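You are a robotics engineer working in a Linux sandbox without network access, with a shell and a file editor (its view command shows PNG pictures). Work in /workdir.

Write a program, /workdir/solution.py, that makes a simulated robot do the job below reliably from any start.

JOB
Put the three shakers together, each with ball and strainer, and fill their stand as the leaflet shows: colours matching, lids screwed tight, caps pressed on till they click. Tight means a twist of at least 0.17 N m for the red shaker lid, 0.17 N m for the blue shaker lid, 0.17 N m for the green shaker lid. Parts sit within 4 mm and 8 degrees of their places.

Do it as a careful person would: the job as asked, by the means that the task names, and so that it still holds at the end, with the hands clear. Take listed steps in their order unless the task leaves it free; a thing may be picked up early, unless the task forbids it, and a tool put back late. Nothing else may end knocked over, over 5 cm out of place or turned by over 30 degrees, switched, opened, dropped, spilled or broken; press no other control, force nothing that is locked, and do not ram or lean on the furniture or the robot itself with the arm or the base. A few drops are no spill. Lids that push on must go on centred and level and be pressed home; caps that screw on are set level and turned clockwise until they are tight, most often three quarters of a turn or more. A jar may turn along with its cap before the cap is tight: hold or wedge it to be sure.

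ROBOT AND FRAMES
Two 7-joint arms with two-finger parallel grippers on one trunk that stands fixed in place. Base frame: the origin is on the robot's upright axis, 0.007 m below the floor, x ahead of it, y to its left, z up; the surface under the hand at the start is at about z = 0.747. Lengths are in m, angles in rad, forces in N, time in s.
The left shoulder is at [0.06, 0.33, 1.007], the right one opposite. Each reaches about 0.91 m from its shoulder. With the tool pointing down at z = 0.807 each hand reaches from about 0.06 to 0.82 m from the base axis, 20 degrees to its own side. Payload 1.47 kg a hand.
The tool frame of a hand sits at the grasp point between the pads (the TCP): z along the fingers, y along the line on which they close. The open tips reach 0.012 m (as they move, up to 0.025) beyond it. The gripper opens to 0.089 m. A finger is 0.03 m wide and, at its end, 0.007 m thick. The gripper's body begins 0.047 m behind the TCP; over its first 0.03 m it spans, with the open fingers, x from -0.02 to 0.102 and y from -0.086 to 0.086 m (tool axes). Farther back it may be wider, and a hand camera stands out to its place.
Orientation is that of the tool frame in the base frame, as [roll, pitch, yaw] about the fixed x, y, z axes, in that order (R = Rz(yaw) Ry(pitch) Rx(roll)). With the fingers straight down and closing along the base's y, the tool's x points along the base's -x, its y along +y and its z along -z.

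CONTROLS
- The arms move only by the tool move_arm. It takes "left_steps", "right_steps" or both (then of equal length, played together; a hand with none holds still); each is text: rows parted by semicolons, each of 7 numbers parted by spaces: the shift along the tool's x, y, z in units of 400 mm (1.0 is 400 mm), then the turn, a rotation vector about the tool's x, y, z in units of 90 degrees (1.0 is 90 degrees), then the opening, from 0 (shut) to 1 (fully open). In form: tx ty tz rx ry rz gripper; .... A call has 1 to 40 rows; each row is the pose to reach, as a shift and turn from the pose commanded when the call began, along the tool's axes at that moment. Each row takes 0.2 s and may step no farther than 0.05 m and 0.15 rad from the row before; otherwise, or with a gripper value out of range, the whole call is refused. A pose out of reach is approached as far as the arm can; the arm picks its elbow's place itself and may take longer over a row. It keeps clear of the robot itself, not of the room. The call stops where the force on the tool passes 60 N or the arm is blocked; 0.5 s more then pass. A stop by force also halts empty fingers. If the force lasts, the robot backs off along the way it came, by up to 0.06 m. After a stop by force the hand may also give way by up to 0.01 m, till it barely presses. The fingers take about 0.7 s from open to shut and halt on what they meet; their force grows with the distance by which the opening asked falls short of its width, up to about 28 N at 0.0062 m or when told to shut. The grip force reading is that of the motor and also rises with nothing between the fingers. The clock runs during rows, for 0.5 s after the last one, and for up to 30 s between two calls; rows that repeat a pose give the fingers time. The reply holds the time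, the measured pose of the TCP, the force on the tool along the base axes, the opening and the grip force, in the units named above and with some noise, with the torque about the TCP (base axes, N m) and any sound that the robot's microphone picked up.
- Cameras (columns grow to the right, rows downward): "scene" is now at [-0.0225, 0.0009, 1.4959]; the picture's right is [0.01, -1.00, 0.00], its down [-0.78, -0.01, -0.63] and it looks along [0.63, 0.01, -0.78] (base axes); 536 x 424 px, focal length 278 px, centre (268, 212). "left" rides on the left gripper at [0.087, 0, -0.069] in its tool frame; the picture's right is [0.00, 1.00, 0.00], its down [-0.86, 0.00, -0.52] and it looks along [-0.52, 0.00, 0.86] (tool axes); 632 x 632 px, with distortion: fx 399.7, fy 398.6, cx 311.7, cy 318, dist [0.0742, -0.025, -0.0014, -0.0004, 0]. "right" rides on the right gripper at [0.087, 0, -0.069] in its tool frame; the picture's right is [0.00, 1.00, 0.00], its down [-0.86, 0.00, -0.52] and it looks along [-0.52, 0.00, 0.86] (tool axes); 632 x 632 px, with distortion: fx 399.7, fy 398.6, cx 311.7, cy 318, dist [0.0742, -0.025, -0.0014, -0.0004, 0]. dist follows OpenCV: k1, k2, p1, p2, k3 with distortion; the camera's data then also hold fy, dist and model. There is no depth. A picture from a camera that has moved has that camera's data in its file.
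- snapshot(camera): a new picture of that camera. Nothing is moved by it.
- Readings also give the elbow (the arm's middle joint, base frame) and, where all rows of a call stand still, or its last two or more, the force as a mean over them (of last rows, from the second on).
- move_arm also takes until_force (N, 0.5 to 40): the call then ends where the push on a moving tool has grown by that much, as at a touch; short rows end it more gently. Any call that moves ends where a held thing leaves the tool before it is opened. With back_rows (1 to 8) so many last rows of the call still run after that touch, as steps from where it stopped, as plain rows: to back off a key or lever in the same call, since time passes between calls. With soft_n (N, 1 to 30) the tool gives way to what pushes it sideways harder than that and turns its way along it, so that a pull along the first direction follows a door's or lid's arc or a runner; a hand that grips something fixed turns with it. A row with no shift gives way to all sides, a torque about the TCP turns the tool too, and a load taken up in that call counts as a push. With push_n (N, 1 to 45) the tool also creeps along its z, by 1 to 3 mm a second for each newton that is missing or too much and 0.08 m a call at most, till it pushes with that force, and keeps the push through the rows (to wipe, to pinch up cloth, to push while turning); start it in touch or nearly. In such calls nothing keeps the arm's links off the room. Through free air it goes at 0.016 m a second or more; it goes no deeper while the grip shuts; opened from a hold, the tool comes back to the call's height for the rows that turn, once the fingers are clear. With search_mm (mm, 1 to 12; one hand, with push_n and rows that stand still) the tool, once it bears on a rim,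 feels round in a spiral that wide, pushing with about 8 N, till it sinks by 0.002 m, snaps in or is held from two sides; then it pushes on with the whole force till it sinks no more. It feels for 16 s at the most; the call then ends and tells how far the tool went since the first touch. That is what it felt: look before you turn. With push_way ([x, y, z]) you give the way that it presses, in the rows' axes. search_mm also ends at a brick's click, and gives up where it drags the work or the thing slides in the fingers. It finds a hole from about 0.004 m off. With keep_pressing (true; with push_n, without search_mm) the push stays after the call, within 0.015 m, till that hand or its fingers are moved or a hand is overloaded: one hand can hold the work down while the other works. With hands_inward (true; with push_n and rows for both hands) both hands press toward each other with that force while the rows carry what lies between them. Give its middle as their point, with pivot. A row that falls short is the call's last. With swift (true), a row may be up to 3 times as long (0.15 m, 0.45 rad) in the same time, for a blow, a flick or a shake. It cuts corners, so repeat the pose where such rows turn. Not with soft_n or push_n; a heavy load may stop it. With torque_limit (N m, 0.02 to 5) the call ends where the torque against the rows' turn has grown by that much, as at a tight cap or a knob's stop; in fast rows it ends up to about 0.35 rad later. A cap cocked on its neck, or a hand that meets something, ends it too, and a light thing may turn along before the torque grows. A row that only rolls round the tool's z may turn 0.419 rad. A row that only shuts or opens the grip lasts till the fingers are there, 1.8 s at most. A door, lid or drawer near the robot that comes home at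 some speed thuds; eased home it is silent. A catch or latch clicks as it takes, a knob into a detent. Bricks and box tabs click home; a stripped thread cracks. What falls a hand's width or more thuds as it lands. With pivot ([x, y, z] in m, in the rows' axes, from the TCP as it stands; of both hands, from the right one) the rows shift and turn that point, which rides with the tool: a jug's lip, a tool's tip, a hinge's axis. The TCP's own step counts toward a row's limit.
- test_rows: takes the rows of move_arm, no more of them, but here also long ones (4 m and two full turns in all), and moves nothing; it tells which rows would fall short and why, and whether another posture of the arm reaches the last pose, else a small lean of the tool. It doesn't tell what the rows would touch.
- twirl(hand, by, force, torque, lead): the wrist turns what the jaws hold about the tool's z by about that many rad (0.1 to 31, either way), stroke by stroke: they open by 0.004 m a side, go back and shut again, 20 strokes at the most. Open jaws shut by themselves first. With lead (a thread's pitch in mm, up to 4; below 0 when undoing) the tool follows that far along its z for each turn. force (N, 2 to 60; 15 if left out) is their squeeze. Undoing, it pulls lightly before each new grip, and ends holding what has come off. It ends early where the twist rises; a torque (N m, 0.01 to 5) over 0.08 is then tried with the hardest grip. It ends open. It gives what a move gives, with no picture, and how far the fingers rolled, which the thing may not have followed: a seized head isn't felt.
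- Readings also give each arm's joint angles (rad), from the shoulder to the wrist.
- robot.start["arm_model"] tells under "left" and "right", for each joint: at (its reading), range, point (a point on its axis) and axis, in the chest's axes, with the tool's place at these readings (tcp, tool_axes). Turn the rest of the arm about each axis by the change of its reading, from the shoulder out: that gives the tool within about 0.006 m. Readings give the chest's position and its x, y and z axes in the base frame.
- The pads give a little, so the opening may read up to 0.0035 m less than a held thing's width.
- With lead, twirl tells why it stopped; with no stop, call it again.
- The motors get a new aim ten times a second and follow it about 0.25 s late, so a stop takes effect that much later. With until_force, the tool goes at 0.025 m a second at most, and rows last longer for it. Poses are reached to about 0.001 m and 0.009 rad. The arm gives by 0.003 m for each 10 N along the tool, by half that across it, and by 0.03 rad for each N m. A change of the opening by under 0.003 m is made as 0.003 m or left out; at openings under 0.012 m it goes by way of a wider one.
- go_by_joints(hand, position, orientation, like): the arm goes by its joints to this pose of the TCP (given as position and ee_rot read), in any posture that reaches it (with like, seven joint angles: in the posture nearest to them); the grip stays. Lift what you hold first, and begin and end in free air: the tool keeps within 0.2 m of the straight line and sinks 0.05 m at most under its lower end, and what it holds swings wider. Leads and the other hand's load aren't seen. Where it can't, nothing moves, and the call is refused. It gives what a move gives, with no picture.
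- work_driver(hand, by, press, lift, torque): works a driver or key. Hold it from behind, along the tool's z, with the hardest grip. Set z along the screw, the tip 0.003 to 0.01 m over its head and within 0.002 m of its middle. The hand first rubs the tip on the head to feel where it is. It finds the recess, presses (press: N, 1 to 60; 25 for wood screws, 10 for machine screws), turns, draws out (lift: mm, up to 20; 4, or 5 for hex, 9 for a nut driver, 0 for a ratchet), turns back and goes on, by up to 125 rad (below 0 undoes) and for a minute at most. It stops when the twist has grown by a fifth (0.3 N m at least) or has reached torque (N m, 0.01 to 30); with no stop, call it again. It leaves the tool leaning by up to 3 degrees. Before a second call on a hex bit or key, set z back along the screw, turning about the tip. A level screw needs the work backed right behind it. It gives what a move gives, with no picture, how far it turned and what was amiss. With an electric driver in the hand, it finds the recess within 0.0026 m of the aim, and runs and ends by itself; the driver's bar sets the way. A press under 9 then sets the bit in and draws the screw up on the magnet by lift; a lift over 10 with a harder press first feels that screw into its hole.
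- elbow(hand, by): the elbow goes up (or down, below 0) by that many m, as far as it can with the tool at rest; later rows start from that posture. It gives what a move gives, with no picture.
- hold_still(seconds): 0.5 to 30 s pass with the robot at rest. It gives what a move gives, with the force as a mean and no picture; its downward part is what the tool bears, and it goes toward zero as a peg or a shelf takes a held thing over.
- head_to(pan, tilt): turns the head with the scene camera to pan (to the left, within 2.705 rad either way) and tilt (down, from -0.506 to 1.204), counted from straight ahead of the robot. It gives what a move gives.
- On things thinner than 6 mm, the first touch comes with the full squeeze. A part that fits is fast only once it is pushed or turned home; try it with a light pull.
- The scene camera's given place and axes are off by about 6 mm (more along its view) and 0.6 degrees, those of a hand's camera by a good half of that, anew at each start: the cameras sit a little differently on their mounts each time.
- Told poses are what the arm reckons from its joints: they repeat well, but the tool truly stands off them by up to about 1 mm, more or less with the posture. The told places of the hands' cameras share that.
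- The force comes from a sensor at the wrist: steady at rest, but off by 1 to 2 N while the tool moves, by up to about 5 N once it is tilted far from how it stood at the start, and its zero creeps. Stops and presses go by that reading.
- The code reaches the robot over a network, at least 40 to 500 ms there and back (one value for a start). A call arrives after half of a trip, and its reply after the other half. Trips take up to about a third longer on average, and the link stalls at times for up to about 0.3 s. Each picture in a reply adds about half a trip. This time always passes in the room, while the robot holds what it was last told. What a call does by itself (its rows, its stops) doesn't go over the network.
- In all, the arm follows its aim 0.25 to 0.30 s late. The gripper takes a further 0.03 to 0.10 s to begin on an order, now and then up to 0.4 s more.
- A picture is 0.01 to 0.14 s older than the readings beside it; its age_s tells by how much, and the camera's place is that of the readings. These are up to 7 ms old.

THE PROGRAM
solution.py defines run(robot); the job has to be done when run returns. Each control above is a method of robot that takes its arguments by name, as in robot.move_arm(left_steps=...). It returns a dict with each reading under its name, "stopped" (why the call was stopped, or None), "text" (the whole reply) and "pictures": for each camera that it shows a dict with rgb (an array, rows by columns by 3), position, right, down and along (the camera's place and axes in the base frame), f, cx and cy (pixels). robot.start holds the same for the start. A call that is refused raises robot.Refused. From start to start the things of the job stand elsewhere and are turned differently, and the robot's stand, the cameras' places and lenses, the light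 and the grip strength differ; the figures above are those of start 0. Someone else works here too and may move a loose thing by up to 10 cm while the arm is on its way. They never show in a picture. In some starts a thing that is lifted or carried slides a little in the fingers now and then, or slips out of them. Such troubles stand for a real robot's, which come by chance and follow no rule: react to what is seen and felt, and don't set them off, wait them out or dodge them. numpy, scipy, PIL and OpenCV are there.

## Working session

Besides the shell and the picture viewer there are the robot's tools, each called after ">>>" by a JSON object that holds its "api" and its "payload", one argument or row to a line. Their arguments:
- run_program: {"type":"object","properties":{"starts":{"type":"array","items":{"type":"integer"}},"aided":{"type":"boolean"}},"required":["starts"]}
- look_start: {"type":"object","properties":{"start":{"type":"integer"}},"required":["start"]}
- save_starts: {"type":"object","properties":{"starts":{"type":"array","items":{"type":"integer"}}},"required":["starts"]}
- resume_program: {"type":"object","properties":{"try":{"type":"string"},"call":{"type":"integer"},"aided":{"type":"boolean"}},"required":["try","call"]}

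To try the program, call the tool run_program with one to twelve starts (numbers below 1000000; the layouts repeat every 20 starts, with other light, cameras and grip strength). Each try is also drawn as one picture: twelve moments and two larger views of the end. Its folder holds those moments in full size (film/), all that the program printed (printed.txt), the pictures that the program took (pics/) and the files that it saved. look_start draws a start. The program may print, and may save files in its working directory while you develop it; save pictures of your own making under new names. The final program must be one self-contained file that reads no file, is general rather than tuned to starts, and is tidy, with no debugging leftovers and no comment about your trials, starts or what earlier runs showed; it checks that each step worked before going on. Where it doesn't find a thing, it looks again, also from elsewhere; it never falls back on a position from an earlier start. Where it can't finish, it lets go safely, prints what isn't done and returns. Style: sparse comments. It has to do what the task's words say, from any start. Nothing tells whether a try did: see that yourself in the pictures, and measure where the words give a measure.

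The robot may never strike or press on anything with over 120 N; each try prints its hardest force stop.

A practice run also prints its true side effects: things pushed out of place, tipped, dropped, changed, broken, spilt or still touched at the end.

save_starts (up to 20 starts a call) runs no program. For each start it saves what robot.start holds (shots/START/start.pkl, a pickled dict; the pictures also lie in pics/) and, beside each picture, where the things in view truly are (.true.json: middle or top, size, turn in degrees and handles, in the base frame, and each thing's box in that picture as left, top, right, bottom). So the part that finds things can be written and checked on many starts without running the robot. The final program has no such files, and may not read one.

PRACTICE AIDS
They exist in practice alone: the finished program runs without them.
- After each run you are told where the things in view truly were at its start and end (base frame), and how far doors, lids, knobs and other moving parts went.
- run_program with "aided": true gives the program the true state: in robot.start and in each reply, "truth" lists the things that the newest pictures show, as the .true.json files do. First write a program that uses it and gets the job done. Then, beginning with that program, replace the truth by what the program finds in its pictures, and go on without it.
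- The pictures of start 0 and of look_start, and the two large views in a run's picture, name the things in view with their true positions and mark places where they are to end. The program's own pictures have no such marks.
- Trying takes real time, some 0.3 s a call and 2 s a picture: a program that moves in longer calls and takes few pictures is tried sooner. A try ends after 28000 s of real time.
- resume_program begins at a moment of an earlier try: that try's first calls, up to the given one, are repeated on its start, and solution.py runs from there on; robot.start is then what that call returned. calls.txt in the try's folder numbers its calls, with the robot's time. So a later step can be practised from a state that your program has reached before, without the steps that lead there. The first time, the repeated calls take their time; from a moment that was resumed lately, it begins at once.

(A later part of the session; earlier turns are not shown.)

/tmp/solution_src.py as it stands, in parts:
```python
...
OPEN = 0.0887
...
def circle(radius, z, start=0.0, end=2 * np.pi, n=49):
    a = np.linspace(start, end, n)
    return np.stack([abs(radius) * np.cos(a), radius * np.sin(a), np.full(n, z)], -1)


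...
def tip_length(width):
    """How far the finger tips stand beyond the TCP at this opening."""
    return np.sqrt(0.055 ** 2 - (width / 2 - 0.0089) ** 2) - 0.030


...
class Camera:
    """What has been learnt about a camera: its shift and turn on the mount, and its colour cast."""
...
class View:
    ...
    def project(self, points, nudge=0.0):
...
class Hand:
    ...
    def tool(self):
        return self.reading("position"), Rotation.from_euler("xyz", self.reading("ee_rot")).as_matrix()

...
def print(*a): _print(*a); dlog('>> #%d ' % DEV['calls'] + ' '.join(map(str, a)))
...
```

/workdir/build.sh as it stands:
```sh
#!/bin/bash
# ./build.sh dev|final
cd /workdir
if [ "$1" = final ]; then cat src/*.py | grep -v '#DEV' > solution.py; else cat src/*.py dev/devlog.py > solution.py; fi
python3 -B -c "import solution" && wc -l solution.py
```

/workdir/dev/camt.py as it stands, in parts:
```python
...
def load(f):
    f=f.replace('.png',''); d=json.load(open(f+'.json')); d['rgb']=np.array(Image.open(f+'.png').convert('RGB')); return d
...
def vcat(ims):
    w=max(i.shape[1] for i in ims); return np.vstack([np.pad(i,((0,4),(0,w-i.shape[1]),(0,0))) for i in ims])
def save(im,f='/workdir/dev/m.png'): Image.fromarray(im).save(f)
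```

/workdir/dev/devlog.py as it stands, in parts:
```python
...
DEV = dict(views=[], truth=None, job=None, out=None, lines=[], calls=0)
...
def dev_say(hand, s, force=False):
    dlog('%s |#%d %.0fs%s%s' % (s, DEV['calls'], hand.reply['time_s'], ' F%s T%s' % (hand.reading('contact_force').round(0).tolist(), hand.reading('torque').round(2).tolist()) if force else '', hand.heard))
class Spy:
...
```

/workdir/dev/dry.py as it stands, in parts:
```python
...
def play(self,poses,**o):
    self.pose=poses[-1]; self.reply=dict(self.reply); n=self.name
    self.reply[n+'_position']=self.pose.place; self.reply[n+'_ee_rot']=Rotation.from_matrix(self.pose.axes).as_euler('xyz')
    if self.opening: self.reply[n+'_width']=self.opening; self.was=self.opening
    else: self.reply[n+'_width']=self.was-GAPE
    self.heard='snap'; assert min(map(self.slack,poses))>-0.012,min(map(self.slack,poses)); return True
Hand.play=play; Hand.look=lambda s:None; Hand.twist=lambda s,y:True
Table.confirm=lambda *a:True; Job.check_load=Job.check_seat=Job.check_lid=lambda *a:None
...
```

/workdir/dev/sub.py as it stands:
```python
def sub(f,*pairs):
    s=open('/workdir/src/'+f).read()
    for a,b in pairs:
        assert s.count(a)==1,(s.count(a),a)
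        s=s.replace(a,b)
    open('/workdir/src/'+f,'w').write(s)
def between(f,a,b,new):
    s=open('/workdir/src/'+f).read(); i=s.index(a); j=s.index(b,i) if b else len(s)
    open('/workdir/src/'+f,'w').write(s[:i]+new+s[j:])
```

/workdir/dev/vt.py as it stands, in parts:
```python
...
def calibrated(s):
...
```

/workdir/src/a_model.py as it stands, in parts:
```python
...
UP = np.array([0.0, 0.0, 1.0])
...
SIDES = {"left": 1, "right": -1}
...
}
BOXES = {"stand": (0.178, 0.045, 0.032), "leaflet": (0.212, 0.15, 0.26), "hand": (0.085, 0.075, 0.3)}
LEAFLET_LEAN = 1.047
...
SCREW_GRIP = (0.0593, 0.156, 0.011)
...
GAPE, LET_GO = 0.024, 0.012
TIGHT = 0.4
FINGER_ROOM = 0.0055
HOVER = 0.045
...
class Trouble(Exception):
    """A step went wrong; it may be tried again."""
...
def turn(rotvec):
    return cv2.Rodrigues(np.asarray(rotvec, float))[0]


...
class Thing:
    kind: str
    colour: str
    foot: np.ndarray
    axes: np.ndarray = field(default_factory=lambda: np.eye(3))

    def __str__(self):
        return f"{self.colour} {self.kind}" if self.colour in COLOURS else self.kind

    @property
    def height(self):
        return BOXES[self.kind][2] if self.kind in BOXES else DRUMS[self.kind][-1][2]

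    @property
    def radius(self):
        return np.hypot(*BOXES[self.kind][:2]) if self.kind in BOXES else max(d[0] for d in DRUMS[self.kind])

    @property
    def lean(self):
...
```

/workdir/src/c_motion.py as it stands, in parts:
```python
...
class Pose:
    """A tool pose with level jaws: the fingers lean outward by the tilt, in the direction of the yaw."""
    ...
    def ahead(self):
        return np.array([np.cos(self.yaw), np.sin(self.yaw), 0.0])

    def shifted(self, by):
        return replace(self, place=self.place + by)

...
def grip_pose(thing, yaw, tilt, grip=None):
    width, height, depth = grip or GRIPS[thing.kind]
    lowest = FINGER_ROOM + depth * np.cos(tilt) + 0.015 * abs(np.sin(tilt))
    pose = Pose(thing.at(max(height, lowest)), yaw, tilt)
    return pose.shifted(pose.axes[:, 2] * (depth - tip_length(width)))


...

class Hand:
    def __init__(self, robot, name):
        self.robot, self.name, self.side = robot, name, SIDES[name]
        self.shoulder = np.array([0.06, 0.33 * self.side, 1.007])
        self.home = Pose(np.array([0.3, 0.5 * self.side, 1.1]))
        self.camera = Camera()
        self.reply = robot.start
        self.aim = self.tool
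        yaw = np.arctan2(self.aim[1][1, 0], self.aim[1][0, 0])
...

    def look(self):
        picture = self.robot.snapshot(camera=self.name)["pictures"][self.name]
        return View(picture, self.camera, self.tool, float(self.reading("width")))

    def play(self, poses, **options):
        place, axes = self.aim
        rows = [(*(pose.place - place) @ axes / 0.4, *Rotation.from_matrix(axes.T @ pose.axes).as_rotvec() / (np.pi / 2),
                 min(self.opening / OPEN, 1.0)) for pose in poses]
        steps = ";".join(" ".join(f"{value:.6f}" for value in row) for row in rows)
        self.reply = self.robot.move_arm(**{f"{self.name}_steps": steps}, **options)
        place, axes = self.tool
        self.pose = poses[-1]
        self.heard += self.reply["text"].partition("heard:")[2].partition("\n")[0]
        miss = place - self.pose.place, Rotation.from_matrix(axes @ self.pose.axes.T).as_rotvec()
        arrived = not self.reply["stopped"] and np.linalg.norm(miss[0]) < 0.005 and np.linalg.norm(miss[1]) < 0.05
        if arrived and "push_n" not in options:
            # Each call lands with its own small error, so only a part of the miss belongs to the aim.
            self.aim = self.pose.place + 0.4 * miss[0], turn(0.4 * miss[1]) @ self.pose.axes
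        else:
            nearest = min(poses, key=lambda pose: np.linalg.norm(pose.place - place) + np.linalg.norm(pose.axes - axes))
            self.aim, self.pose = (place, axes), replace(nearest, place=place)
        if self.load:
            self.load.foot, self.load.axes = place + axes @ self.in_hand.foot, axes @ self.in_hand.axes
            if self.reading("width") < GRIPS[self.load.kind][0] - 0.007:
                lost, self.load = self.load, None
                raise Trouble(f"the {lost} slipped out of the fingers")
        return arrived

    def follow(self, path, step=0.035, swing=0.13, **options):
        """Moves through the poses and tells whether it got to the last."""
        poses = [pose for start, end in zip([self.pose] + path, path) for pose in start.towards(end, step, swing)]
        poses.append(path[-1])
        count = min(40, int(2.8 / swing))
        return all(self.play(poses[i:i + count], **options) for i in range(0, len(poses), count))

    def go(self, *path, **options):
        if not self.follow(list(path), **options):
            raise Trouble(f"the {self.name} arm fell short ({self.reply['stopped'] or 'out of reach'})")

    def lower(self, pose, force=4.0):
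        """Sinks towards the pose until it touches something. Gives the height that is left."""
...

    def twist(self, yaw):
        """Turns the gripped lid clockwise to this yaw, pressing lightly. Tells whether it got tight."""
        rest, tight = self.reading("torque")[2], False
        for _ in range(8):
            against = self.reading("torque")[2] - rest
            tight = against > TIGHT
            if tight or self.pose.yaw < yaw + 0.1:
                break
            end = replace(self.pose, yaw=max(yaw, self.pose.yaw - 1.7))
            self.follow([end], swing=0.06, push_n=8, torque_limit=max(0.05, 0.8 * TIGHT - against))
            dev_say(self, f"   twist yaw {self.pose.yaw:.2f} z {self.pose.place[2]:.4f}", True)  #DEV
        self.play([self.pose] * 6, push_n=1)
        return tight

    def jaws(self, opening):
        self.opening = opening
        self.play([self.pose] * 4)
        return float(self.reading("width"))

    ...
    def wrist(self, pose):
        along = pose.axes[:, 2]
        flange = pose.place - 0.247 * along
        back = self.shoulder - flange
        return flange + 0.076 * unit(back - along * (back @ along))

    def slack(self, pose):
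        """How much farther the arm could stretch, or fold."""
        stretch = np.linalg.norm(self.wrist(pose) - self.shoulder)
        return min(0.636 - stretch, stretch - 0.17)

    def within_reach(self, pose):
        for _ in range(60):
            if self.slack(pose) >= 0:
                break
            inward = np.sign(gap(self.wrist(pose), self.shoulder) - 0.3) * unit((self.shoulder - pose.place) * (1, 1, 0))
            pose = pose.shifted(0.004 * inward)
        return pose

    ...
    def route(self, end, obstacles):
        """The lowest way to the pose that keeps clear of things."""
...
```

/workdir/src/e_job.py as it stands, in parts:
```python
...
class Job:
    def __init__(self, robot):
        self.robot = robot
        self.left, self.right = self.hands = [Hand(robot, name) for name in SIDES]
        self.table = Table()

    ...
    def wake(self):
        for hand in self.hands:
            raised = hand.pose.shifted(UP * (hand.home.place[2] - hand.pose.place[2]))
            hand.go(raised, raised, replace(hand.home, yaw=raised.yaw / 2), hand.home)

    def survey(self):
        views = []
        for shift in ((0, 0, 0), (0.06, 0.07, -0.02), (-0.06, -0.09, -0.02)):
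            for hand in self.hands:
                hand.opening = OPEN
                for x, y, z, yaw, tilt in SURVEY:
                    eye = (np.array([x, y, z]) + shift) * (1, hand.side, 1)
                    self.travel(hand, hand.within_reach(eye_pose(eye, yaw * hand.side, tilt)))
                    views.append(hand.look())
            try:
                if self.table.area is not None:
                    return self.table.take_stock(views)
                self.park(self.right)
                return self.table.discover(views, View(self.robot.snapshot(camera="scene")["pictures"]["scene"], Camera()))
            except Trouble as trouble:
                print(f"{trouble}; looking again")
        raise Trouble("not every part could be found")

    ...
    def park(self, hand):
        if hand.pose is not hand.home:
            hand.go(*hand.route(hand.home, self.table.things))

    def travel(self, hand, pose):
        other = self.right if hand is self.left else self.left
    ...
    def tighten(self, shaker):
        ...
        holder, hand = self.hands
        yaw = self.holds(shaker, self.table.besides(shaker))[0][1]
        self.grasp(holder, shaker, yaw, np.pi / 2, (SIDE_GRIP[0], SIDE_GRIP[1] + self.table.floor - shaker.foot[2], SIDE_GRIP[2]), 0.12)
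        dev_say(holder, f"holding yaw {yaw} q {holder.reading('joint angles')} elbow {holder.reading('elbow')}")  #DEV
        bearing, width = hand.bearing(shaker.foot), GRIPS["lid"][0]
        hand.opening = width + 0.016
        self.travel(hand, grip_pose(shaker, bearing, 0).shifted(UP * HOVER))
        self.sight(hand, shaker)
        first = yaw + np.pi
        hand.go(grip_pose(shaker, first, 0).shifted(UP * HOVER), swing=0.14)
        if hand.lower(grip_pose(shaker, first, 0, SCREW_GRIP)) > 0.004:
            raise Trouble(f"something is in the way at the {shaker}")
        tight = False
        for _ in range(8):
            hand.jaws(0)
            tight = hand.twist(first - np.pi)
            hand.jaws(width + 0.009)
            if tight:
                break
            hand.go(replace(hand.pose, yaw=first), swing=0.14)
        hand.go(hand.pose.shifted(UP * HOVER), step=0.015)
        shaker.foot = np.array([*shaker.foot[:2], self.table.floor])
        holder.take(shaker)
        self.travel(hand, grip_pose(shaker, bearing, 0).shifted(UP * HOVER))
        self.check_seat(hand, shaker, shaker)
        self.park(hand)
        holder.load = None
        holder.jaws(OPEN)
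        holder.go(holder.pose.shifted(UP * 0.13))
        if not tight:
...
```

>>> {"api": "resume_program", "payload": {
  "try": "015_start0",
  "call": 245,
  "aided": true
}}

```text
start 0: the program ran to its end; ended at 499 s after 3 calls; force stops 0; side effects: sk cup red is still touched; picture: runs/016_start0/film.png
truly, at the start (base frame, m): shaker stand middle [0.689, 0.073, 0.763], turned -86.0 degrees; red shaker cup middle [0.552, 0.211, 0.825], turned -177.0 degrees; whisk ball middle [0.418, 0.064, 0.764], turned -177.0 degrees; strainer middle [0.722, 0.318, 0.758], turned -22.0 degrees; blue shaker cup middle [0.818, 0.325, 0.825], turned -105.0 degrees; whisk ball middle [0.575, 0.378, 0.764], turned -67.0 degrees; strainer middle [0.532, 0.041, 0.758], turned 55.0 degrees; green shaker cup middle [0.473, 0.303, 0.825], turned 118.0 degrees; whisk ball middle [0.582, 0.312, 0.764], turned -44.0 degrees; strainer middle [0.435, -0.085, 0.758], turned 115.0 degrees; whey tub middle [0.444, -0.249, 0.789], turned 81.0 degrees; red shaker lid middle [0.713, -0.326, 0.768], turned -92.0 degrees; red spout cap middle [0.614, -0.29, 0.756], turned 102.0 degrees; blue shaker lid middle [0.618, -0.374, 0.768], turned -117.0 degrees; blue spout cap middle [0.593, -0.075, 0.756], turned 61.0 degrees; green shaker lid middle [0.686, -0.223, 0.768], turned -121.0 degrees
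truly, at the end (base frame, m): shaker stand middle [0.689, 0.073, 0.763], turned -86.0 degrees; red shaker cup middle [0.5, 0.002, 0.825], turned 149.0 degrees; whisk ball middle [0.694, 0.026, 0.777], turned 84.0 degrees; strainer middle [0.5, 0.002, 0.9], turned -33.0 degrees; blue shaker cup middle [0.686, 0.119, 0.833], turned -120.0 degrees; whisk ball middle [0.501, 0.003, 0.769], turned -39.0 degrees; strainer middle [0.687, 0.119, 0.908], turned 67.0 degrees; green shaker cup middle [0.693, 0.029, 0.833], turned 74.0 degrees; whisk ball middle [0.688, 0.121, 0.777], turned 22.0 degrees; strainer middle [0.694, 0.028, 0.908], turned 138.0 degrees; whey tub middle [0.444, -0.249, 0.789], turned 81.0 degrees; red shaker lid middle [0.5, 0.002, 0.91], turned 61.0 degrees; red spout cap middle [0.614, -0.29, 0.756], turned 102.0 degrees; blue shaker lid middle [0.618, -0.374, 0.768], turned -117.0 degrees; blue spout cap middle [0.593, -0.075, 0.756], turned 61.0 degrees; green shaker lid middle [0.686, -0.223, 0.768], turned -121.0 degrees
 448.5 [('left', [0.4999, 0.0077, 0.8277], [-2.265, -1.571, -2.449], [0.0, -0.7, 3.2], [0.03, -0.01, -0.04], 0.048, -1.82), ('right', [0.5004, -0.0012, 0.9191], [3.14, -0.002, 1.573], [-1.0, -0.7, 0.2], [0.1, -0.15, 0.0], 0.0753, -0.344)] None ["right joints allow a turn about the tool's z of: [3.665, -2.793]"]
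twirl 486.8 [('left', [0.499, 0.0071, 0.8275], [0.215, -1.564, 1.356], [-0.8, -1.1, 3.9], [-0.16, 0.01, -0.08], 0.0471, -1.826), ('right', [0.5003, -0.0001, 0.9145], [-3.133, -0.004, -0.648], [-0.7, -0.6, 0.5], [0.07, -0.09, 0.0], 0.0744, 1.747)] the twist at the wrist rose to the torque asked for ['fingers rolled: 8.692', 'strokes: 5', 'stopped: the twist at the wrist rose to the torque asked for']
['stopped', 'text', 'time_s', 'left_position', 'left_ee_rot', 'left_contact_force', 'left_mean force', 'left_torque', 'left_width', 'left_finger_force', 'left_joint angles', 'left_elbow', 'right_position', 'right_ee_rot', 'right_contact_force', 'right_mean force', 'right_torque', 'right_width', 'right_finger_force', 'right_joint angles', 'right_elbow', 'chest position', 'chest axes', 'head pan, tilt', 'fingers rolled', 'strokes', 'truth', 'pictures']
twirl2 498.6 [('left', [0.5003, 0.0077, 0.8275], [0.134, -1.564, 1.44], [0.4, -0.8, 4.1], [-0.18, 0.01, -0.05], 0.0471, -1.826), ('right', [0.5002, 0.0012, 0.9157], [-3.129, -0.009, -0.679], [-0.9, -0.3, -0.1], [0.04, -0.13, 0.0], 0.0741, 1.782)] the twist at the wrist rose to the torque asked for ['fingers rolled: 0.0', 'strokes: 2', 'stopped: the twist at the wrist rose to the torque asked for']
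[{'name': 'red shaker cup', 'centre': [0.5, 0.002, 0.825], 'size': [0.052, 0.052, 0.155], 'yaw': 149.0, 'tilt': 0, 'foot_top_z': [0.747, 0.902]}, {'name': 'red shaker lid', 'centre': [0.5, 0.002, 0.91], 'size': [0.06, 0.06, 0.042], 'yaw': 61.0, 'tilt': 0, 'foot_top_z': [0.889, 0.931]}, {'name': 'red spout cap', 'centre': [0.614, -0.29, 0.756], 'size': [0.027, 0.027, 0.018], 'yaw': 102.0, 'tilt': 0, 'foot_top_z': [0.747, 0.765]}]
```

```bash
cd /workdir && cut -c1-330 runs/015_start27/log.txt | grep -v "^  File\|^    " | tail -22; python3 - <<'E'
import pickle
st=pickle.load(open('shots/0/start.pkl','rb'))
import json
print(json.dumps(st['arm_model']['left'],default=lambda x:x.tolist()))
print(json.dumps(st['arm_model']['right'],default=lambda x:x.tolist()))
E
```

```text
   #56 seen blue cup d(-0.2 0.8) q0.42 err(-1.2 1.2 -0.8) tt0
   held #59 blue cup d(-1.0 -0.0 0.2) lean0.6 q0.44 err(-1.2 1.2 -0.3) tt0
   #59 seen stand d(0.7 -0.2) q0.89 err(0.3 -0.2 -0.3) tt0
   set above 0.3 |#62 173s
   seat #65 blue cup d(-0.5 -0.2 2.4) lean0.6 q0.80 err(0.2 0.0 1.6) tt0
green cup [0.647 0.46 ] -> stand [0.736 0.073] left t0.2 y0.2 -0.8 |#65 177s
   #67 seen green cup d(-0.0 0.2) q0.45 err(-0.2 -0.2 -0.8) tt0
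   #69 seen green cup d(-0.0 0.5) q0.39 err(-0.2 0.3 -0.8) tt0
   #71 seen green cup d(0.1 0.4) q0.40 err(-1.1 -0.2 -0.8) tt0
   held #75 green cup d(-1.1 -0.0 0.8) lean0.4 q0.43 err(0.3 1.0 0.3) tt0
   #75 seen stand d(0.1 -0.7) q0.92 err(0.4 -0.9 -0.3) tt0
   set above 0.5 |#78 206s
   seat #81 green cup d(-0.1 -0.0 2.6) lean0.5 q0.83 err(0.4 -0.5 1.9) tt0
red cup [0.637 0.041] -> stand [0.728 0.252] left t0.0 y-0.5 -0.7 |#81 210s
   #83 seen red cup d(-0.8 -0.2) q0.43 err(-1.1 -0.1 -0.8) tt0
   #85 seen red cup d(-1.0 -0.2) q0.43 err(-2.1 -0.2 -0.8) tt0
   #87 seen red cup d(-0.1 -0.4) q0.45 err(-2.3 -0.6 -0.8) tt0
   ! #89 ['left hand out of reach, approached as far as the arm can: row 3 (row 3: joint 1 at its end (1 is at the shoulder); short by 0.016 m and 0.0 rad)']
Traceback (most recent call last):
<run_path>.Trouble: the left arm fell short (out of reach)

cpu 20
{"at": [0.82572, -0.19024, -0.34523, 2.1293, -0.06877, 1.19276, -2.62969], "range": [[-3.05433, 3.05433], [-2.02458, 2.05949], [-3.05433, 3.05433], [-0.05236, 3.15905], [-3.05433, 3.05433], [-1.65806, 3.10669], [-3.05433, 3.05433]], "point": [[0.06, 0.33, 0.0], [0.06, 0.33, 0.0], [0.0225, 0.3707, 0.2877], [0.0684, 0.3471, 0.2971], [0.3734, 0.1819, 0.2423], [0.3734, 0.1819, 0.2423], [0.4396, 0.1447, 0.1453]], "axis": [[0.0, 0.0, -1.0], [0.7351, 0.678, 0.0], [0.1282, -0.139, -0.982], [0.4664, 0.8822, -0.064], [-0.8101, 0.4551, 0.3695], [0.4897, 0.8719, 0.0], [0.0004, -0.0002, 1.0]], "slides": [false, false, false, false, false, false, false], "tcp": [0.4395, 0.1447, -0.0045], "tool_axes": [[-1.0, -0.0002, 0.0005], [-0.0002, 1.0, 0.0002], [-0.0004, 0.0002, -1.0]]}
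{"at": [1.06849, -0.47909, -0.40143, 2.07886, -0.18151, 1.51023, -2.42217], "range": [[-3.05433, 3.05433], [-2.02458, 2.05949], [-3.05433, 3.05433], [-0.05236, 3.15905], [-3.05433, 3.05433], [-1.65806, 3.10669], [-3.05433, 3.05433]], "point": [[0.06, -0.33, 0.0], [0.06, -0.33, 0.0], [-0.005, -0.4484, 0.26], [0.0336, -0.4207, 0.2823], [0.3035, -0.2028, 0.3375], [0.3035, -0.2028, 0.3375], [0.3606, -0.1528, 0.2404]], "axis": [[0.0, 0.0, 1.0], [-0.8765, 0.4814, 0.0], [-0.2219, -0.404, 0.8874], [-0.6399, 0.7471, 0.1801], [0.7507, 0.6578, -0.061], [-0.659, 0.7521, -0.0001], [-0.0003, -0.0005, -1.0]], "slides": [false, false, false, false, false, false, false], "tcp": [0.3605, -0.1529, 0.0906], "tool_axes": [[-1.0, -0.0001, 0.0003], [-0.0001, 1.0, -0.0005], [-0.0003, -0.0005, -1.0]]}
```

```bash
cd /workdir
cat > solution.py <<'E'
import numpy as np
def show(r,t=''):
    h='left'
    print(t,r['time_s'],r[h+'_position'],r[h+'_joint angles'],r[h+'_elbow'],r['stopped'],[l for l in r['text'].split('\n') if not l.startswith(('left_', 'right_', 'time_s', 'chest', 'head ', 'truth','left joints'))])
def run(robot):
    show(robot.start)
    r=robot.test_rows(left_steps='0 0 -0.1 0 0 0 0;0 0 -0.2 0 0 0 0;0 0 -0.3 0 0 0 0'); print(r['text'][:600])
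    r=robot.move_arm(left_steps='0 0 -0.05 0 0 0 0;0 0 -0.05 0 0 0 0'); show(r)
    r=robot.move_arm(left_steps='0 0 0.1 0 0 0 0;0 0 0.1 0 0 0 0'); show(r)
    r=robot.elbow(hand='left',by=-0.05); show(r)
    r=robot.move_arm(left_steps='0 0 -0.08 0 0 0 0;0 0 -0.16 0 0 0 0'); show(r)
    r=robot.move_arm(left_steps='0 0 0.08 0 0 0 0;0 0 0.16 0 0 0 0'); show(r)
    r=robot.move_arm(left_steps='0 0 -0.08 0 0 0 0;0 0 -0.16 0 0 0 0'); show(r)
E
sed -n 84,92p runs/015_start27/calls.txt
```

```text
84 217.8 s move_arm
85 218.2 s snapshot
86 220.4 s move_arm
87 220.9 s snapshot
88 223.1 s move_arm
89 224.8 s move_arm
```

>>> {"api": "resume_program", "payload": {
  "try": "015_start27",
  "call": 89
}}

```text
start 27: the program ran to its end; ended at 235 s after 7 calls; force stops 0; side effects: sk cup red is still touched; picture: runs/017_start27/film.png
truly, at the start (base frame, m): shaker stand middle [0.734, 0.118, 0.758], turned -87.0 degrees; red shaker cup middle [0.637, 0.041, 0.82], turned -172.0 degrees; whisk ball middle [0.571, 0.362, 0.759], turned 85.0 degrees; strainer middle [0.628, 0.149, 0.753], turned 110.0 degrees; blue shaker cup middle [0.655, 0.349, 0.82], turned -176.0 degrees; whisk ball middle [0.5, 0.242, 0.759], turned 100.0 degrees; strainer middle [0.529, 0.108, 0.753], turned -7.0 degrees; green shaker cup middle [0.647, 0.46, 0.82], turned 152.0 degrees; whisk ball middle [0.495, 0.346, 0.759], turned 90.0 degrees; strainer middle [0.484, -0.026, 0.753], turned -73.0 degrees; whey tub middle [0.616, -0.038, 0.784], turned 15.0 degrees; red shaker lid middle [0.645, -0.252, 0.763], turned -153.0 degrees; red spout cap middle [0.477, 0.043, 0.751], turned -80.0 degrees; blue shaker lid middle [0.588, -0.131, 0.763], turned 15.0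 degrees; blue spout cap middle [0.444, -0.208, 0.751], turned 94.0 degrees; green shaker lid middle [0.73, -0.138, 0.763], turned -109.0 degrees
truly, at the end (base frame, m): shaker stand middle [0.734, 0.118, 0.758], turned -87.0 degrees; red shaker cup middle [0.636, 0.043, 0.952], turned -172.0 degrees; whisk ball middle [0.571, 0.362, 0.759], turned 85.0 degrees; strainer middle [0.628, 0.149, 0.753], turned 110.0 degrees; blue shaker cup middle [0.733, 0.162, 0.828], turned 168.0 degrees; whisk ball middle [0.5, 0.242, 0.759], turned 100.0 degrees; strainer middle [0.529, 0.108, 0.753], turned -7.0 degrees; green shaker cup middle [0.736, 0.072, 0.828], turned 97.0 degrees; whisk ball middle [0.495, 0.346, 0.759], turned 90.0 degrees; strainer middle [0.484, -0.026, 0.753], turned -73.0 degrees; whey tub middle [0.616, -0.038, 0.784], turned 15.0 degrees; red shaker lid middle [0.645, -0.252, 0.763], turned -153.0 degrees; red spout cap middle [0.477, 0.043, 0.751], turned -80.0 degrees; blue shaker lid middle [0.588, -0.131, 0.763], turned 15.0 degrees; blue spout cap middle [0.444, -0.208, 0.751], turned 94.0 degrees; green shaker lid middle [0.73, -0.138, 0.763], turned -109.0 degrees
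 224.8 [0.6355, 0.0416, 1.0155] [3.065, -1.073, -1.637, 0.895, -1.133, 1.829, 0.396] [0.3219, 0.298, 1.1441] None ['left hand out of reach, approached as far as the arm can: row 3 (row 3: joint 1 at its end (1 is at the shoulder); short by 0.016 m and 0.0 rad)']
left hand would fall short: row 1, 2, 3 (row 1: joint 1 at its end (1 is at the shoulder); short by 0.036 m and 0.0 rad; no clear posture reaches the last pose from here; it does with the tool turned by [0.175, -0.489, 0.0] rad about the base axes)
 226.4 [0.636, 0.0425, 1.0191] [3.07, -1.068, -1.639, 0.885, -1.133, 1.834, 0.391] [0.3209, 0.2959, 1.145] None ['left hand out of reach, approached as far as the arm can: row 1 (row 1: joint 1 at its end (1 is at the shoulder); short by 0.016 m and 0.0 rad)']
 228.0 [0.6356, 0.0427, 0.9788] [2.974, -1.112, -1.63, 1.052, -1.138, 1.74, 0.447] [0.3291, 0.322, 1.1341] None []
 229.7 [0.6352, 0.0415, 0.9792] [3.026, -1.36, -1.208, 1.028, -1.571, 1.988, 0.489] [0.3458, 0.3142, 1.0869] None []
 231.4 [0.6354, 0.0428, 1.0228] [3.065, -1.065, -1.63, 0.887, -1.134, 1.836, 0.394] [0.3211, 0.2971, 1.146] None ['left hand out of reach, approached as far as the arm can: row 2 (row 2: joint 1 at its end (1 is at the shoulder); short by 0.02 m and 0.0 rad)']
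 232.9 [0.6351, 0.0428, 0.9591] [2.939, -1.134, -1.63, 1.122, -1.154, 1.698, 0.473] [0.3319, 0.3329, 1.1278] None []
 234.4 [0.6349, 0.0435, 1.0233] [3.054, -1.059, -1.634, 0.901, -1.121, 1.826, 0.396] [0.3211, 0.3001, 1.148] None []
```

```bash
cd /workdir/dev && cat > t9.py <<'E'
from vt import *
import pickle
for s in range(20):
    st=pickle.load(open(f'../shots/{s}/start.pkl','rb'))
    a,b=st['left_joint angles'],st['right_joint angles']
    if a[1]>-0.05 or b[1]>-0.05 or a[6]>0 or b[6]>0: print(s,a,b)
ims=[]
for s,i in ((124,1),(130,12),(135,4)):
    views,truth,cams=calibrated(s); v=views[i]
    k=3; im=cv2.resize((255*(v.picture['rgb'][340:632]/255.)**(1/2.0)).astype('u1'),None,fx=k,fy=k,interpolation=cv2.INTER_CUBIC)
    y,z=OPEN/2,tip_length(OPEN)
    for sd in (1,-1):
        P=np.array([(0.015,y+.007,z),(0.015,y,z),(-0.015,y,z),(-0.015,y,z-.04)])*(1,sd,1)
        for a,b in zip(P,P[1:]):
            for q in v.project(np.linspace(a,b,8)@v.tool[1].T+v.tool[0]): cv2.circle(im,tuple(np.round(((q-(0,340)+.5)*k-.5)*8).astype(int)),10,(255,255,0),-1,cv2.LINE_AA,3)
    ims.append(np.hstack([im[:,:650],im[:,-650:]])[:700])
save(cv2.resize(vcat(ims),None,fx=.8,fy=.8,interpolation=cv2.INTER_AREA))
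E
python3 t9.py
```

```text
1 [0.801, -0.581, -0.433, 2.176, -0.232, 1.504, -2.691] [0.456, -0.04, 0.103, 1.895, 0.003, 1.285, -2.585]
5 [0.421, 0.007, 0.07, 1.936, 0.0, 1.199, -2.649] [1.225, -0.642, -0.885, 2.142, -0.485, 1.457, -2.632]
8 [0.389, 0.101, 0.262, 1.899, -0.028, 1.145, -2.48] [-1.079, -0.25, 0.775, 2.047, 0.182, 1.279, 2.768]
11 [0.803, -0.559, -0.438, 2.232, -0.229, 1.428, -2.684] [0.449, -0.035, 0.098, 2.039, 0.003, 1.138, -2.595]
13 [-1.145, -0.503, 0.909, 2.244, 0.412, 1.248, 2.704] [0.489, 0.0, 0.098, 1.885, 0.0, 1.255, -2.555]
```

View /workdir/dev/m.png

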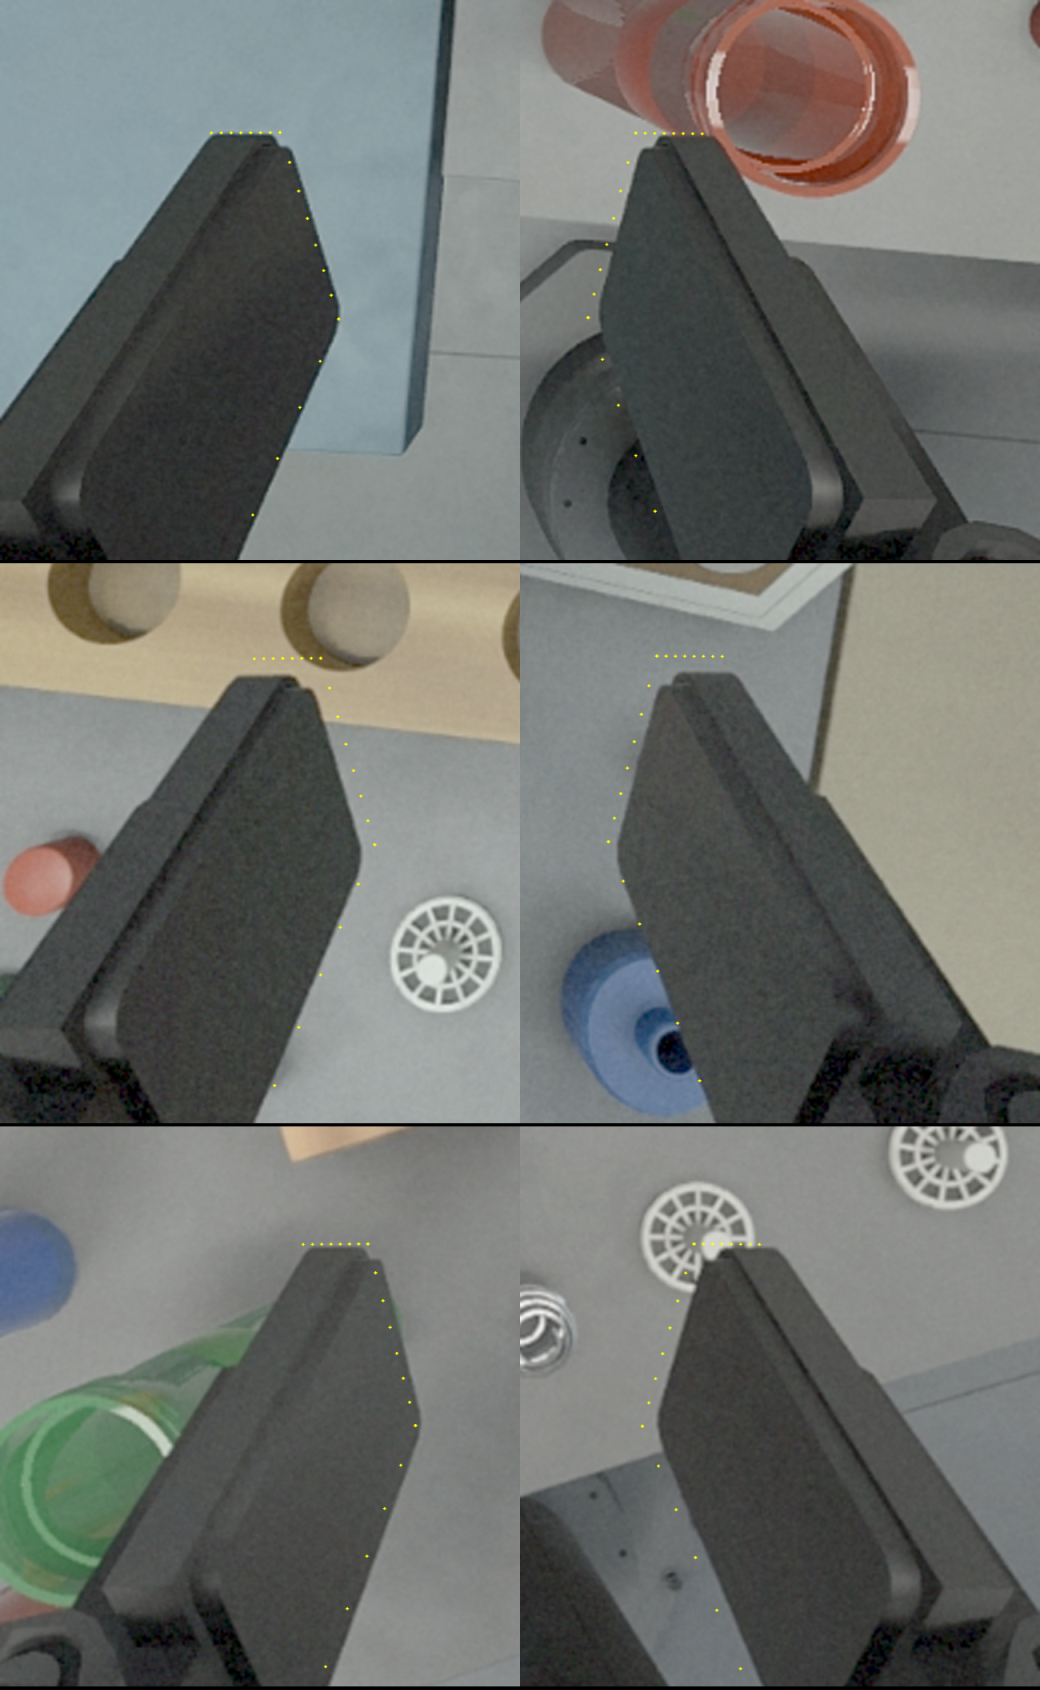

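```bash
cd /workdir/dev && cat > e.py <<'E'
from sub import *
between('c_motion.py','class Hand:','    @property\n    def tool','''class Link:
    """The robot and its latest readings."""

    def __init__(self, robot):
        self.robot, self.reply = robot, robot.start

    def ask(self, control, **arguments):
        try:
            return getattr(self.robot, control)(**arguments)
        except self.robot.Refused as refusal:
            raise Trouble(f"{control} was refused ({refusal})") from None

    def move(self, control, **arguments):
        self.reply = self.ask(control, **arguments)
        return self.reply

    def picture(self, camera):
        return self.ask("snapshot", camera=camera)["pictures"][camera]


class Hand:
    def __init__(self, link, name):
        self.link, self.name, self.side = link, name, SIDES[name]
        self.shoulder = np.array([0.06, 0.33 * self.side, 1.007])
        self.home = Pose(np.array([0.3, 0.5 * self.side, 1.1]))
        self.camera = Camera()
        self.opening = OPEN
        self.load = self.in_hand = self.aim = self.pose = None
        self.heard = ""
        self.sync(self.roll)

    def reading(self, name):
        return np.array(self.link.reply[f"{self.name}_{name}"], float)

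    def sync(self, yaw):
        """Takes the measured pose for the commanded one, with the full turns of this yaw."""
        place, axes = self.aim = self.tool
        measured = np.arctan2(axes[0, 1], -axes[1, 1])
        self.pose = Pose(place, measured + 2 * np.pi * np.round((yaw - measured) / (2 * np.pi)), np.arctan2(axes[2, 0], -axes[2, 2]))

    @property
    def roll(self):
        return self.side * self.reading("joint angles")[6]

''')
between('c_motion.py','    def look(self):','        if self.load:\n            self.load.foot','''    def look(self):
        return View(self.link.picture(self.name), self.camera, self.tool, float(self.reading("width")))

    def play(self, poses, **options):
        place, axes = self.aim
        rows = np.array([(*(pose.place - place) @ axes / 0.4, *Rotation.from_matrix(axes.T @ pose.axes).as_rotvec() / (np.pi / 2))
                         for pose in poses])
        parts = 1 + int(max(np.linalg.norm(rows[0, :3]) / 0.12, np.linalg.norm(rows[0, 3:]) / 0.094))
        rows = np.vstack([np.outer(np.arange(1, parts) / parts, rows[0]), rows])
        steps = ";".join(" ".join(f"{value:.6f}" for value in (*row, min(self.opening / OPEN, 1.0))) for row in rows)
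        reply = self.link.move("move_arm", **{f"{self.name}_steps": steps}, **options)
        place, axes = self.tool
        self.pose = poses[-1]
        self.heard += reply["text"].partition("heard:")[2].partition("\\n")[0]
        miss = place - self.pose.place, Rotation.from_matrix(axes @ self.pose.axes.T).as_rotvec()
        arrived = not reply["stopped"] and np.linalg.norm(miss[0]) < 0.005 and np.linalg.norm(miss[1]) < 0.05
        if arrived:
            # Each call lands with its own small error, so only a part of the miss belongs to the aim.
            self.aim = self.pose.place + 0.4 * miss[0], turn(0.4 * miss[1]) @ self.pose.axes
        else:
            self.sync(min(poses, key=lambda pose: np.linalg.norm(pose.place - place) + np.linalg.norm(pose.axes - axes)).yaw)
''')
sub('c_motion.py',("count = min(40, int(2.8 / swing))","count = min(38, int(2.8 / swing))"),("self.reply['stopped']","self.link.reply['stopped']"))
between('c_motion.py','    def twist(self','    def jaws','''    def screw(self, by, torque):
        """Turns what is between the jaws clockwise, stroke by stroke. Tells whether the twist rose to the torque."""
        offset = self.pose.yaw - self.roll
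        reply = self.link.move("twirl", hand=self.name, by=by, lead=PITCH * 1000, torque=torque, force=20)
        dev_say(self, f"   twirl {reply['stopped']} {reply.get('fingers rolled')} dz {(self.tool[0][2] - self.pose.place[2]) * 1000:.1f}")  #DEV
        self.sync(offset + self.roll)
        return "torque" in (reply["stopped"] or "")

''')
between('c_motion.py','    def slack(self','    def within_reach','''    def slack(self, pose):
        """How much farther the arm could stretch, or fold. The upper arm doesn't swing inward of straight ahead."""
        way = self.wrist(pose) - self.shoulder
        stretch, inward = np.linalg.norm(way), max(0.11, 0.09 * way[0] - self.side * way[1])
        along = np.sqrt(max(stretch ** 2 - inward ** 2, 0))
        return min(0.338 - np.hypot(along - 0.293, inward - 0.0525), stretch - 0.17)

''')
sub('a_model.py',("TIGHT = 0.4\n","PITCH, TIGHT = 0.004, 0.4\n"),(', "hand": (0.085, 0.075, 0.3)',''))
sub('e_job.py',("""        self.robot = robot
        self.left, self.right = self.hands = [Hand(robot, name) for name in SIDES]""","""        self.link = Link(robot)
        self.left, self.right = self.hands = [Hand(self.link, name) for name in SIDES]"""),
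('View(self.robot.snapshot(camera="scene")["pictures"]["scene"], Camera())','View(self.link.picture("scene"), Camera())'),
("replace(hand.home, yaw=raised.yaw / 2), hand.home)\n","replace(hand.home, yaw=raised.yaw / 2), hand.home)\n            dev_say(hand, f\"home {hand.reading('joint angles')}\")  #DEV\n"),
("""            hand.go(*hand.route(hand.home, self.table.things))
""","""            hand.go(*hand.route(hand.home, self.table.things))
            dev_say(hand, f"   home {hand.name} {hand.reading('joint angles')}")  #DEV
"""))
between('e_job.py','        first = yaw + np.pi','        hand.go(hand.pose.shifted(UP * HOVER), step=0.015)\n        shaker.foot','''        first = yaw + np.pi
        hand.go(grip_pose(shaker, first, 0).shifted(UP * HOVER))
        if hand.lower(grip_pose(shaker, first, 0, SCREW_GRIP)) > 0.004:
            raise Trouble(f"something is in the way at the {shaker}")
        tight = hand.screw(16, TIGHT)
        hand.jaws(width + 0.016)
''')
E
python3 e.py; sed -i "s/hand.reply\['time_s'\]/hand.link.reply['time_s']/" devlog.py
python3 - <<'E'
s=open('dry.py').read()
s=s.replace("self.reply=dict(self.reply)","self.link.reply=self.reply=dict(self.link.reply)").replace("Hand.twist=lambda s,y:True","Hand.screw=lambda *a:True")
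open('dry.py','w').write(s)
E
export OMP_NUM_THREADS=1; (python3 dry.py 0 1 2 3 4 5 6 7 8 9 10 11 > /tmp/a.txt 2>&1 & python3 dry.py 12 13 14 15 16 17 18 19 > /tmp/b.txt 2>&1; wait); cut -c1-250 /tmp/a.txt /tmp/b.txt
```

```text
0 ok 2s 23 moves; tilts 
1 ok 2s 24 moves; tilts cup0.6
2 ok 2s 22 moves; tilts cup0.6 str0.6 cap0.6 cap0.6 cap0.6
3 ok 3s 22 moves; tilts cup0.6 cap0.6
4 ok 2s 23 moves; tilts 
5 ok 2s 22 moves; tilts cup0.8 cup0.8
6 ok 2s 22 moves; tilts bal0.6 cap0.6
7 ok 2s 22 moves; tilts cap0.6
8 ok 2s 23 moves; tilts cup0.8 bal0.8
9 ok 2s 22 moves; tilts cup0.6 str0.6 cap0.6
10 ok 2s 23 moves; tilts cup0.6
11 ok 3s 22 moves; tilts cup0.6 sha0.6
12 ok 2s 23 moves; tilts cup0.8 cup0.6 bal0.6 str0.6 cup0.6 sha0.6 cup0.6 sha0.6 cap0.6 cap0.6
13 ok 3s 23 moves; tilts cup0.6 cap0.6 tub0.6
14 ok 2s 22 moves; tilts cap0.6
15 FAIL stand within reach: Trouble('there is no room to handle the green cap') 36s 3 moves; tilts  pull [-0.15563323 -0.03712545 
16 ok 2s 22 moves; tilts cup0.8 bal0.8 cap0.6
17 ok 2s 24 moves; tilts cup1.0 cup0.6 cap0.6
18 ok 3s 25 moves; tilts cup0.8 cup0.6 bal0.6 str0.6 str0.6 cup0.6 sha0.6 cap0.6 cap0.6 pull [-0.13985162  0.00644397 
19 ok 3s 23 moves; tilts cup0.6 bal0.6 str0.6 cup0.6 sha0.6 cap0.6
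```

```bash
cd /workdir && ./build.sh dev; cat > dev/sl.sh <<'E'
#!/bin/bash
# short log of runs: sl.sh 018
for d in /workdir/runs/$1*; do echo "== $(basename $d) $(wc -l < $d/calls.txt) calls"; grep -E '^>>|^   ! |twirl|Trouble|Moved|Error|^pull|set above ([3-9]\.|[0-9][0-9]|-[3-9])' $d/log.txt | grep -v "heard: snap'\]$" | cut -c1-${2:-150}; done
E
chmod +x dev/sl.sh
```

```text
1330 solution.py
```

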